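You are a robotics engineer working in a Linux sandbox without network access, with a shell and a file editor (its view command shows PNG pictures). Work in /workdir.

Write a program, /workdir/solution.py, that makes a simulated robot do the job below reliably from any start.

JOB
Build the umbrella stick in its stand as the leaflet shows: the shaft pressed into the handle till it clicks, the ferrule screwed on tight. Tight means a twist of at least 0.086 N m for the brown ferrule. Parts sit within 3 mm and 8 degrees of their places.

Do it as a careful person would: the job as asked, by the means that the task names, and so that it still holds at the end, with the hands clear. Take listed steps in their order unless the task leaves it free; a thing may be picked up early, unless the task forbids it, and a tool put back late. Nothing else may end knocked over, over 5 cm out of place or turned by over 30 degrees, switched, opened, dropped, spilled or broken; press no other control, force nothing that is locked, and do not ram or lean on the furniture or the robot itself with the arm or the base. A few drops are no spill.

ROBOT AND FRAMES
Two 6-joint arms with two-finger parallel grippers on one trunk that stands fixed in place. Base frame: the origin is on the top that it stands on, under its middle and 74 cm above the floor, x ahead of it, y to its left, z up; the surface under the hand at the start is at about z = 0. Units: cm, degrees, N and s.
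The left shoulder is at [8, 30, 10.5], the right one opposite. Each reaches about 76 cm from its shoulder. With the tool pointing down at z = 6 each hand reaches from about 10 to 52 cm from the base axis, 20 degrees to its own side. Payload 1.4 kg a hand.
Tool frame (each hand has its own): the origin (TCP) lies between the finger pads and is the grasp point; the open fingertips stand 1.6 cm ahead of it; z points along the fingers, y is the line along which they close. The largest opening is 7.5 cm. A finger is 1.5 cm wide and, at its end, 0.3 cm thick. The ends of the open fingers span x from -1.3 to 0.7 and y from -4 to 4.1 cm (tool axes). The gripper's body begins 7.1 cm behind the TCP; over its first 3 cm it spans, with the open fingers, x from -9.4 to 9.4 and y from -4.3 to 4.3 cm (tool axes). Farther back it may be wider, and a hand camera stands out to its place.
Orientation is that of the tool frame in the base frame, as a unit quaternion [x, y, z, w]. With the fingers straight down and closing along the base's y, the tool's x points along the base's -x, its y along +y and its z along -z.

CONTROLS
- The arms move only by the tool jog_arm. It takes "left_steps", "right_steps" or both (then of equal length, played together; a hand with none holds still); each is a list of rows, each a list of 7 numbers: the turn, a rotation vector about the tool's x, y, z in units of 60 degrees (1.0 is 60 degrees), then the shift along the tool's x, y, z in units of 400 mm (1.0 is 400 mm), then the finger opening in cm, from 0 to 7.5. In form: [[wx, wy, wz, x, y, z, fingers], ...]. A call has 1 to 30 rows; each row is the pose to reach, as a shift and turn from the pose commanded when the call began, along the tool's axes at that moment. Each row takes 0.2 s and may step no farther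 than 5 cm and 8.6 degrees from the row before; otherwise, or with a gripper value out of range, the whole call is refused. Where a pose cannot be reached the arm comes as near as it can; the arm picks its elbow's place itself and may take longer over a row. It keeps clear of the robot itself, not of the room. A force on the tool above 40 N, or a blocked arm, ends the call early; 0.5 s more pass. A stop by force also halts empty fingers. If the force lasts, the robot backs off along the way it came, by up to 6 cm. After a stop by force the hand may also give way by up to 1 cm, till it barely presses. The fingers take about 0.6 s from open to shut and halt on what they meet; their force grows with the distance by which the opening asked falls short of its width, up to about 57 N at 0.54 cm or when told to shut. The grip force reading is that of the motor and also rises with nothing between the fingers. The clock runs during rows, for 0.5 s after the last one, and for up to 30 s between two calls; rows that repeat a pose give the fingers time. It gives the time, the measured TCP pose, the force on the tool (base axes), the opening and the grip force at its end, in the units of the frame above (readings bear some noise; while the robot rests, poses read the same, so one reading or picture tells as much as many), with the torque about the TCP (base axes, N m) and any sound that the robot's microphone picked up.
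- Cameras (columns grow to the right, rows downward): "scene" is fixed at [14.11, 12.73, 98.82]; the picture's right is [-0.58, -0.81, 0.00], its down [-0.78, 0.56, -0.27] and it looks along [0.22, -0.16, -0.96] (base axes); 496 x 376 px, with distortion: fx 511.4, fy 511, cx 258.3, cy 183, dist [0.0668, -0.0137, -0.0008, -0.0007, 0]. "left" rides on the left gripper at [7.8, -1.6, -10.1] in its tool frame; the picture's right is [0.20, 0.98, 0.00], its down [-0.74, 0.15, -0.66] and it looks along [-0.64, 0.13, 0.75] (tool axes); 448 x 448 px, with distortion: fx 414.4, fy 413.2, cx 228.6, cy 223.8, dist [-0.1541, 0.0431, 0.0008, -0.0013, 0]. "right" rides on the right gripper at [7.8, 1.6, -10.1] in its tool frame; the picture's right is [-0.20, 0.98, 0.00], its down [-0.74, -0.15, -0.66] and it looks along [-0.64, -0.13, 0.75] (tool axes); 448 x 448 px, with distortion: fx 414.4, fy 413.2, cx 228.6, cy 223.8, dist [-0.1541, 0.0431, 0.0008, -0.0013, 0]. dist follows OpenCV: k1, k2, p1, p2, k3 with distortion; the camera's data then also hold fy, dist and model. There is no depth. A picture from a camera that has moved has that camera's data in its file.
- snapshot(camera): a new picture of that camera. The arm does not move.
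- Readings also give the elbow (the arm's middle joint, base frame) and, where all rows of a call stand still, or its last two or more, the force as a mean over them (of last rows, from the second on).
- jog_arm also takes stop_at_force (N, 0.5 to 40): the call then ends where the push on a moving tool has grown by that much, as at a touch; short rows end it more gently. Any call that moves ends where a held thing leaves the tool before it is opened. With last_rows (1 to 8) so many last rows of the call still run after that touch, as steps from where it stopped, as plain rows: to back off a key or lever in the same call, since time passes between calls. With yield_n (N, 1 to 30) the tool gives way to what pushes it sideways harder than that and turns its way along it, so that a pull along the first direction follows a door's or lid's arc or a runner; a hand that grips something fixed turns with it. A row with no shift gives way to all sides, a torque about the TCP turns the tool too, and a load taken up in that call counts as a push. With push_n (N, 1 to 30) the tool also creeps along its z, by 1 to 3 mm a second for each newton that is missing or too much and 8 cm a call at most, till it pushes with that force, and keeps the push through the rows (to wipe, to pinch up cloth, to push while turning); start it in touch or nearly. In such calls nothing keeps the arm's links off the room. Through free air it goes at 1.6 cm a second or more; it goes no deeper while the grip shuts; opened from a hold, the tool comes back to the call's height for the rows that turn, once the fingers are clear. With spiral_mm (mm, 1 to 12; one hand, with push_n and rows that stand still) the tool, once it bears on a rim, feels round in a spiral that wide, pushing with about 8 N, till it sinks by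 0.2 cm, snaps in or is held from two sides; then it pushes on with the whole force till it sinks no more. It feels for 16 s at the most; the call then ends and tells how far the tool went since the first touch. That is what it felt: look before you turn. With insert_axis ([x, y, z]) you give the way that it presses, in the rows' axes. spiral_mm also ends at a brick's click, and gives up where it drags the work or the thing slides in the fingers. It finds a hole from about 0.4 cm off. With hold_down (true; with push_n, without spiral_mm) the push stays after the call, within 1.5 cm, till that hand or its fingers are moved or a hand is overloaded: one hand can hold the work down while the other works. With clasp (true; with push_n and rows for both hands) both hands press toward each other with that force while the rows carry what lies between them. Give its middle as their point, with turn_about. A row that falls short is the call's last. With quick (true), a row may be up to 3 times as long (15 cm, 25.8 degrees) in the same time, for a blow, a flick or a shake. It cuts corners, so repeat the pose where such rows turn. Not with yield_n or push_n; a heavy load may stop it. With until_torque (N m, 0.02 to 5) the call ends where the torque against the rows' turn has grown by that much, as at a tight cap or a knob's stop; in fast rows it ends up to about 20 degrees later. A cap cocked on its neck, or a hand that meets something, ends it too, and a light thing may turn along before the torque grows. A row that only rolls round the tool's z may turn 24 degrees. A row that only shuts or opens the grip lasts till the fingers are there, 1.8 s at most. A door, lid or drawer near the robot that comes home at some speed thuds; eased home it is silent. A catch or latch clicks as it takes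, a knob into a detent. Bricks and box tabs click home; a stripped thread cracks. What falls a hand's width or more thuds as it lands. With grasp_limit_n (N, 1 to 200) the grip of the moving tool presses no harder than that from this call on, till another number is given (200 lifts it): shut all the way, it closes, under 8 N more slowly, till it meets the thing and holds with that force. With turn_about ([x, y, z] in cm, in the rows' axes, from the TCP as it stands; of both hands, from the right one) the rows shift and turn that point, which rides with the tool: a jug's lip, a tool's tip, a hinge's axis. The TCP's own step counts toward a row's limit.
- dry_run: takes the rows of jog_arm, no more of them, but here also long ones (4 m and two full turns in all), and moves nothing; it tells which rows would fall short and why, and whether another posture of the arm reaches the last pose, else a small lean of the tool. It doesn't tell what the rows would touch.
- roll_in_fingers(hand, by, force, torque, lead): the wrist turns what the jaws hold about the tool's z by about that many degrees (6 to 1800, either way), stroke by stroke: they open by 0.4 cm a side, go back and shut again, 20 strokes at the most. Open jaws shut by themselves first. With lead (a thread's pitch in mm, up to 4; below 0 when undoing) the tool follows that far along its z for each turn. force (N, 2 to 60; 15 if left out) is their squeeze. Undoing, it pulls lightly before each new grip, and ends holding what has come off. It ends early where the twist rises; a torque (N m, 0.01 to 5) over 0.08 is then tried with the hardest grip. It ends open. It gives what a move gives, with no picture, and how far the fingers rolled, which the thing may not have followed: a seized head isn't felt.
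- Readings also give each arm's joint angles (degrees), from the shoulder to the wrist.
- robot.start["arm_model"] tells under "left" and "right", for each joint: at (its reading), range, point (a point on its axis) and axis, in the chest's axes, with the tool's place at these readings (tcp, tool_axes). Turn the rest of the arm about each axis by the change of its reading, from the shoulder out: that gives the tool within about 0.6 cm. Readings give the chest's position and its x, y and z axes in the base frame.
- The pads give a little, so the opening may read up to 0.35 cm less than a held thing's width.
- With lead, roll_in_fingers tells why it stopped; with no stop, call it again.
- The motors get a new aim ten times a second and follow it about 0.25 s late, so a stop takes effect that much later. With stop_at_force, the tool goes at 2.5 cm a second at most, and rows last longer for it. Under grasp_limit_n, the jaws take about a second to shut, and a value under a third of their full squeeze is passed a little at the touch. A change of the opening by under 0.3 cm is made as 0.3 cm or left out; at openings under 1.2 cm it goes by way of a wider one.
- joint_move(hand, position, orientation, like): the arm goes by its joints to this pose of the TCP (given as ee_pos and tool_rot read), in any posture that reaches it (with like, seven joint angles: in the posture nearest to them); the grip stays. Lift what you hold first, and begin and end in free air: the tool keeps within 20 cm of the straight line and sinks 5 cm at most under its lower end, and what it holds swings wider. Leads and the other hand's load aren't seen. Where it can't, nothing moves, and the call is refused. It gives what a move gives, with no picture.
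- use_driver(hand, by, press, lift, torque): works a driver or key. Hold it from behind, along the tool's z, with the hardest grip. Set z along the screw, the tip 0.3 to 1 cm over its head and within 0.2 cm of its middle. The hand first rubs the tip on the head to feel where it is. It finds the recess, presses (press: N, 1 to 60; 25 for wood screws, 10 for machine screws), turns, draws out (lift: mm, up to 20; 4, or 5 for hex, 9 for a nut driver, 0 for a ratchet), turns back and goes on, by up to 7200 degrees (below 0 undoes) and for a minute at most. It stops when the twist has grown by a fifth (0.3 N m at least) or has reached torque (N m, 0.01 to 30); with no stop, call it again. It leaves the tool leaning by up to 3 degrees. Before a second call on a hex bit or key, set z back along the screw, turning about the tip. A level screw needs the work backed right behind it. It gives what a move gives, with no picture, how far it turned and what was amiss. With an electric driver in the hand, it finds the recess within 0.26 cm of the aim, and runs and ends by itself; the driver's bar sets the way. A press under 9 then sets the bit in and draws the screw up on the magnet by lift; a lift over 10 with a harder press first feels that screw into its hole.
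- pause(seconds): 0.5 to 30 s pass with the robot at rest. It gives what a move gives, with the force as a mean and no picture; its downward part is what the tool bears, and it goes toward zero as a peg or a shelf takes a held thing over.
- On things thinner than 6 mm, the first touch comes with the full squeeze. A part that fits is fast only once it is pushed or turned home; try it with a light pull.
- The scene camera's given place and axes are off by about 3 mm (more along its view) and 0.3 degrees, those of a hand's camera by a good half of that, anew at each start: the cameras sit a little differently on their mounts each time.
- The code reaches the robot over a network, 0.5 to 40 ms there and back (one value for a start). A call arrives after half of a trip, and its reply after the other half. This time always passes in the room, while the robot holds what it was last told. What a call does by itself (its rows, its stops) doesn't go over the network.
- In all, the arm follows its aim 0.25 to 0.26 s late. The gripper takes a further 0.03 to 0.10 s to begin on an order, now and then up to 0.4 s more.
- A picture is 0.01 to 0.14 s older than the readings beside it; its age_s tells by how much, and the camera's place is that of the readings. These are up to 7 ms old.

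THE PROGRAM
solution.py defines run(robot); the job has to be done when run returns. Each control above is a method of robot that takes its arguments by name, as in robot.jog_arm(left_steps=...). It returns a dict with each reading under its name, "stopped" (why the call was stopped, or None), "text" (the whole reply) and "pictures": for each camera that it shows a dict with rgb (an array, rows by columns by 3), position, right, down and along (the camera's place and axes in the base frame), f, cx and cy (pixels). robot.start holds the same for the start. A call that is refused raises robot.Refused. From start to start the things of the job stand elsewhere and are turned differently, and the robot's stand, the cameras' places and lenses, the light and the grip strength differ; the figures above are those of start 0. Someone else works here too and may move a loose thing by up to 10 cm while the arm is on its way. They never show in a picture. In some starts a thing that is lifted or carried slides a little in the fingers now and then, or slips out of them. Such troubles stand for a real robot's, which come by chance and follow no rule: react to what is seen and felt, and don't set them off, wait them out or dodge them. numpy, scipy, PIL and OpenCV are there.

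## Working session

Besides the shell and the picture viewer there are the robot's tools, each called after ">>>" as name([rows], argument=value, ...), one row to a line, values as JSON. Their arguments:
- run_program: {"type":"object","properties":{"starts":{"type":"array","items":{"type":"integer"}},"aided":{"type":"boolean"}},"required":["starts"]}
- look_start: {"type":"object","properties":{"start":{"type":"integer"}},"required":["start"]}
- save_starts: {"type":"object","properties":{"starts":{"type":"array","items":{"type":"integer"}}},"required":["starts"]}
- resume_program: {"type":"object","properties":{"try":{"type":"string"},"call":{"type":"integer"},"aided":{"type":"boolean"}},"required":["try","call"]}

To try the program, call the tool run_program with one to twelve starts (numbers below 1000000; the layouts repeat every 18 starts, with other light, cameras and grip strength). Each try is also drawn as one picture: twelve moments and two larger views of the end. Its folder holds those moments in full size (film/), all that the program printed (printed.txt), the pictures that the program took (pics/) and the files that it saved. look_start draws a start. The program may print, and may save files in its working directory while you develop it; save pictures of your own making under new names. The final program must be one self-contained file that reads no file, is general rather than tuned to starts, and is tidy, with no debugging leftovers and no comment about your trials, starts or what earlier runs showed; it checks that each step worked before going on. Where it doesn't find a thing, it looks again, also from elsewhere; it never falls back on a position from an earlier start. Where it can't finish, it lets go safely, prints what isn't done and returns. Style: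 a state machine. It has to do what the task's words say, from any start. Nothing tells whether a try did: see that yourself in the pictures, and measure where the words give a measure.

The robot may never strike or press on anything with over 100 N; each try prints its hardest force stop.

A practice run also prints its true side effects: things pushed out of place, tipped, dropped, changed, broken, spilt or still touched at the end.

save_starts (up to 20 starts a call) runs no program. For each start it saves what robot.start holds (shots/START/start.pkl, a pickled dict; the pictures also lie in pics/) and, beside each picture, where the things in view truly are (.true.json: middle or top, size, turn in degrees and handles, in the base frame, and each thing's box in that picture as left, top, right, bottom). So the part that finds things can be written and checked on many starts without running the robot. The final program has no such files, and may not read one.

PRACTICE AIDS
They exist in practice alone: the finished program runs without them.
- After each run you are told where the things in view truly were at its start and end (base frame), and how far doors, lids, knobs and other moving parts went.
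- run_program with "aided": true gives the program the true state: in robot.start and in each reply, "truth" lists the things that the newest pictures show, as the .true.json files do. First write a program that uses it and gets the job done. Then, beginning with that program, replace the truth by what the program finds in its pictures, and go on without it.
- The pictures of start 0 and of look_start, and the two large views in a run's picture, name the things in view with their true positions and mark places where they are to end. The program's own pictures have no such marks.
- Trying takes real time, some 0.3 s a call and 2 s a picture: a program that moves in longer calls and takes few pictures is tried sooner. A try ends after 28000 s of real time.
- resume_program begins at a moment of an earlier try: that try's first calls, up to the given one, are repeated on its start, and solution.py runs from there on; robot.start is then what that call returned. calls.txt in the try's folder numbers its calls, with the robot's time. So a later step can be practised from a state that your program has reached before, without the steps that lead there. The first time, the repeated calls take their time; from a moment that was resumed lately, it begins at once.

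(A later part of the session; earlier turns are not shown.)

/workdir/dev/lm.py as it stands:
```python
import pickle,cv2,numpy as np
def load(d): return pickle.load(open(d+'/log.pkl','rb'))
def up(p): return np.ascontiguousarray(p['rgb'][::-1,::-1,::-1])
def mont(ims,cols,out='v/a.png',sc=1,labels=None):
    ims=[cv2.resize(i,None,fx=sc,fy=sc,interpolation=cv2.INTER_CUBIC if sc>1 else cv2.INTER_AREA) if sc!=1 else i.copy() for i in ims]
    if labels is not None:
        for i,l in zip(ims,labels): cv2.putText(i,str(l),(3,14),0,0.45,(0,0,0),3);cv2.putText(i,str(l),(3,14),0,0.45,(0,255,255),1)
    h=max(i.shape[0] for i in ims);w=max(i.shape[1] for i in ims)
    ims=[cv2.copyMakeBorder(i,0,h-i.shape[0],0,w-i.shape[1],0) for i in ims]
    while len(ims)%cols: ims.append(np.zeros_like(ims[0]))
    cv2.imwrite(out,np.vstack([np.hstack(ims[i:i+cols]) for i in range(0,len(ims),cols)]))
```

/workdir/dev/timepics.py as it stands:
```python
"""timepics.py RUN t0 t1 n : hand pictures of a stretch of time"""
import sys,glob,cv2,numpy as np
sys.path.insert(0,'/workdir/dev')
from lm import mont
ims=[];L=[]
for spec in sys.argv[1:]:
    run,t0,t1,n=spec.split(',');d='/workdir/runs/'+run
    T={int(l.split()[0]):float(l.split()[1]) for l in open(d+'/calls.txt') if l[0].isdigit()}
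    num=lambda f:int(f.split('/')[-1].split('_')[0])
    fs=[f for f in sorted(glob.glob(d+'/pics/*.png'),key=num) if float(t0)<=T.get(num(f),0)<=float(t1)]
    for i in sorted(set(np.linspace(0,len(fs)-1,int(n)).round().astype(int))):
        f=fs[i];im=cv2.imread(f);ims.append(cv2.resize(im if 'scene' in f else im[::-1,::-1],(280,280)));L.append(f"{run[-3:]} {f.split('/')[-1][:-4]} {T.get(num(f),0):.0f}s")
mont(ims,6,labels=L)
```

View /workdir/v/a.png

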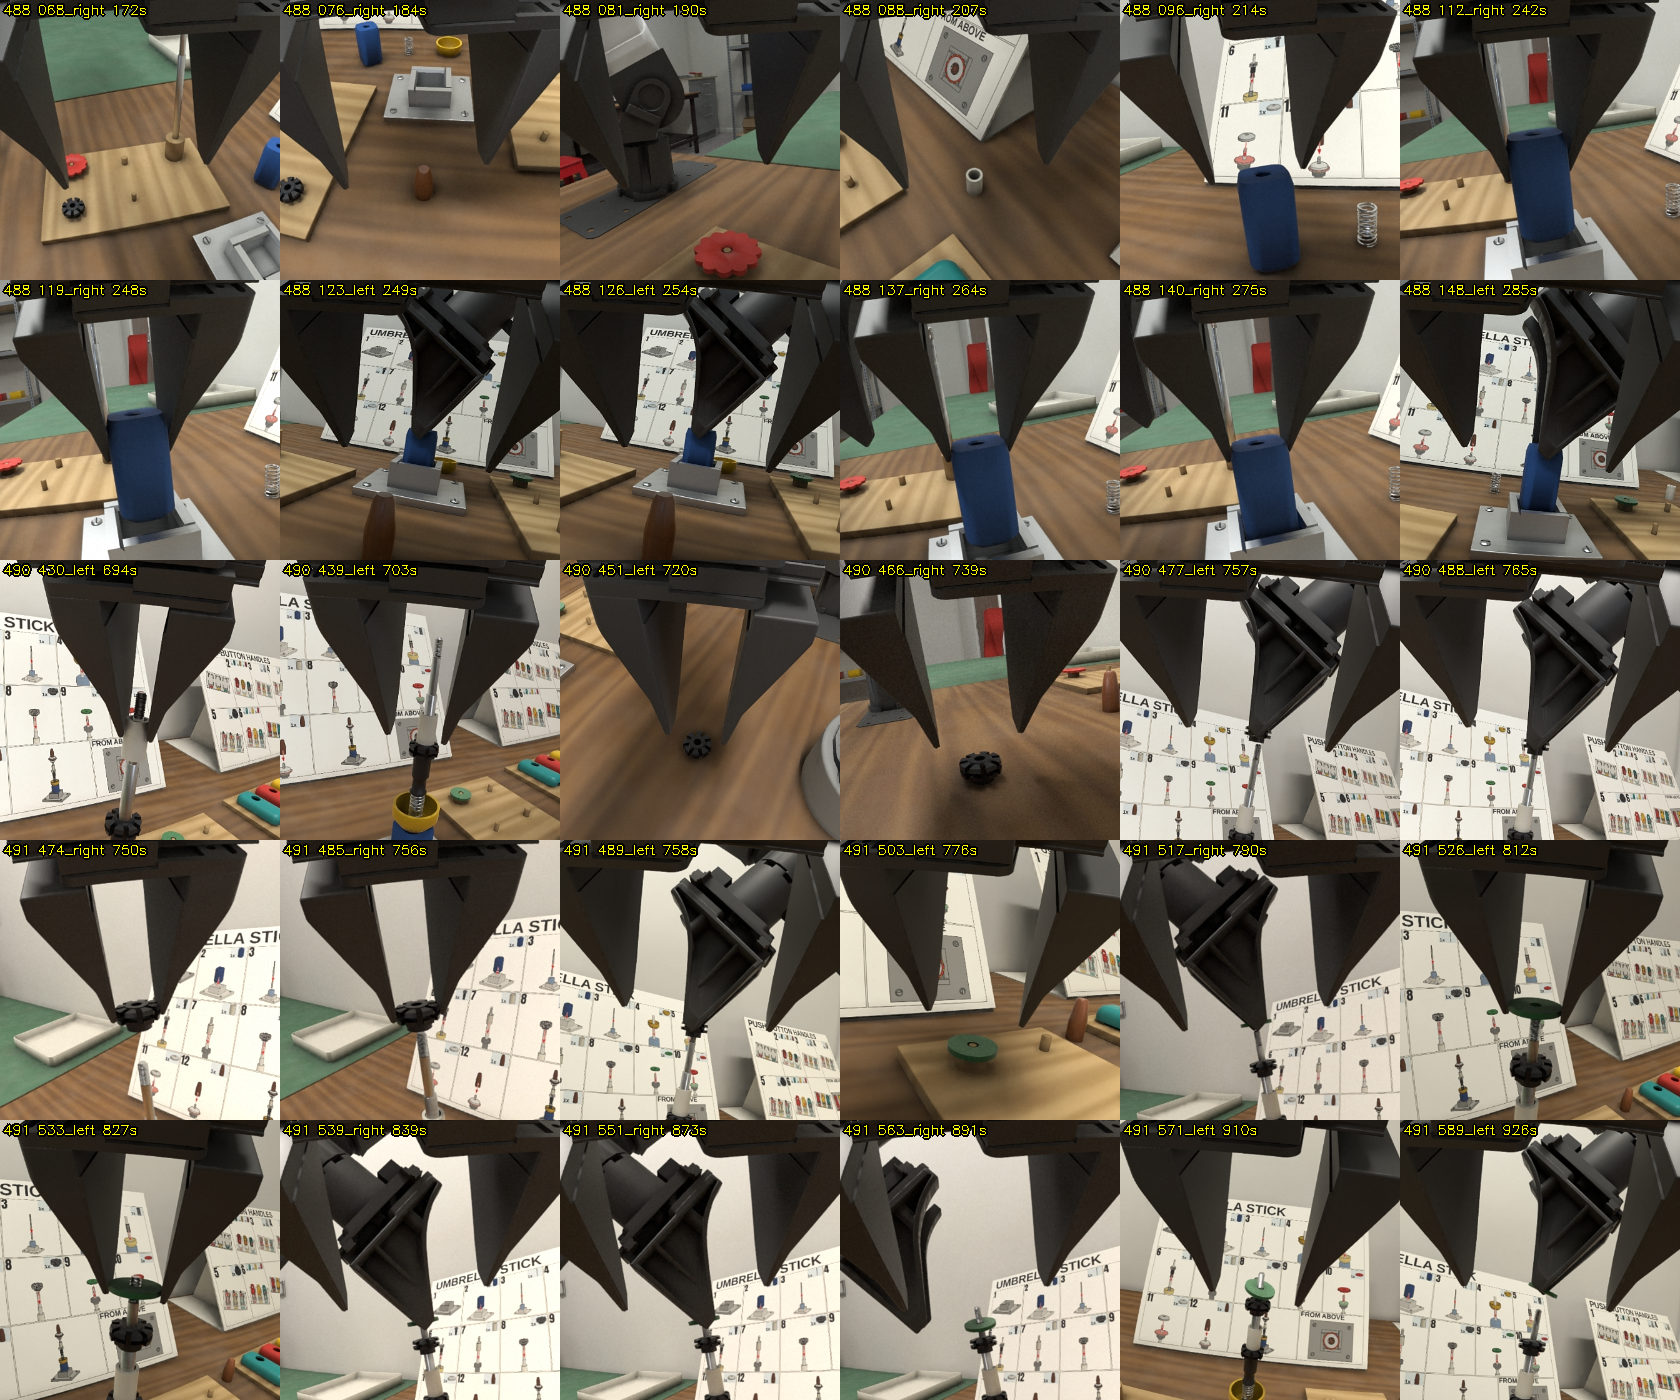

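>>> run_program(starts=[512])

```text
start 512: the program ran to its end; ended at 1405 s after 886 calls; force stops 0; side effects: none; picture: runs/044_start512/film.png
truly, at the start (base frame, cm): square blue handle middle [39.0, 30.1, 2.8], turned -107.0 degrees; yellow tip cup middle [19.1, -3.0, 0.9], turned -143.0 degrees; buffer spring middle [12.6, 14.6, 1.3], turned -178.0 degrees; slim runner middle [47.5, 19.8, 2.2], turned -7.0 degrees; white stop sleeve middle [19.5, 12.8, 1.1], turned -67.0 degrees; top notch middle [46.7, 6.6, 0.7], turned -157.0 degrees; green felt washer middle [44.8, -9.1, 2.1], turned -90.0 degrees; red rosette middle [27.2, 22.0, 2.1], turned -92.0 degrees; silver top cap middle [31.8, -15.0, 2.3], turned -90.0 degrees; short shaft middle [40.2, 21.5, 9.7], turned -92.0 degrees; brown ferrule middle [37.6, -0.2, 2.7], turned -45.0 degrees; red upper shell middle [40.8, -31.0, 1.8], turned -90.0 degrees; teal upper shell middle [40.8, -25.5, 1.8], turned -90.0 degrees; yellow upper shell middle [40.8, -36.5, 1.8], turned -90.0 degrees; shell board middle [35.0, -31.0, 0.5], turned -90.0 degrees; teal lower shell middle [29.6, -31.0, 1.7], turned -90.0 degrees
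truly, at the end (base frame, cm): square blue handle middle [35.0, 4.5, 3.6], turned -91.0 degrees; yellow tip cup middle [35.0, 4.4, 7.3], turned -111.0 degrees; slim runner middle [35.1, 4.5, 11.5], turned -32.0 degrees; red rosette middle [35.1, 4.4, 19.0], turned -118.0 degrees; silver top cap middle [35.1, 4.5, 19.6], turned -83.0 degrees; brown ferrule middle [35.0, 4.5, 21.9], turned -127.0 degrees; red lower shell middle [29.6, -36.5, 1.7], turned -90.0 degrees; teal lower shell middle [29.6, -31.0, 1.7], turned -90.0 degrees; yellow upper shell middle [40.8, -36.5, 1.8], turned -90.0 degrees; shell board middle [35.0, -31.0, 0.5], turned -90.0 degrees; yellow lower shell middle [29.6, -25.5, 1.7], turned -90.0 degrees; red upper shell middle [40.8, -31.0, 1.8], turned -90.0 degrees; teal upper shell middle [40.8, -25.5, 1.8], turned -90.0 degrees; peg board middle [33.5, 18.7, 2.0], turned -92.0 degrees; button board middle [35.0, -74.0, 1.0], turned -90.0 degrees; peg board middle [38.3, -12.0, 1.1], turned -90.0 degrees
Handle: it is not where it was seen.
Ferrule: twist 0.13 N m.
The umbrella stick is built.
```

```bash
cd /workdir && md5sum solution.py && OMP_NUM_THREADS=1 python dev/timepics.py 044_start512,170,300,6 044_start512,560,1405,18
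```

```text
5bfab2612a00bfa2eb6f0217f7f98f0c  solution.py
```

View /workdir/v/a.png

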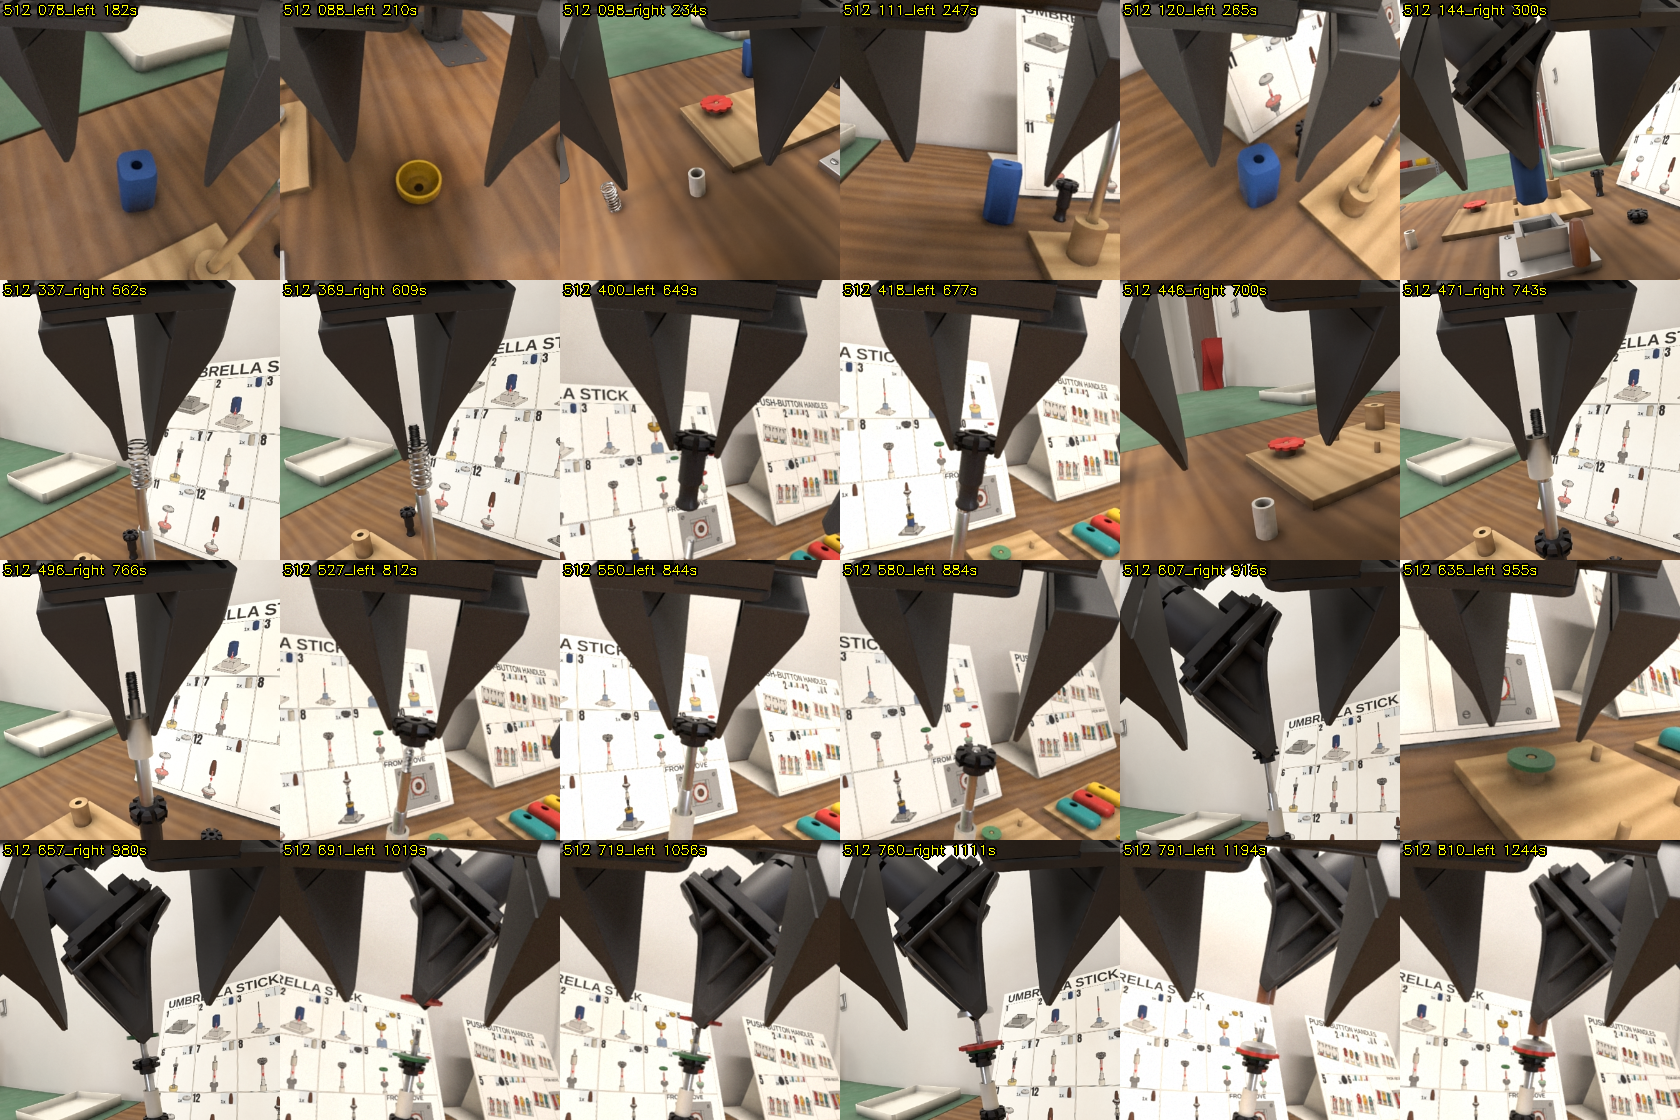

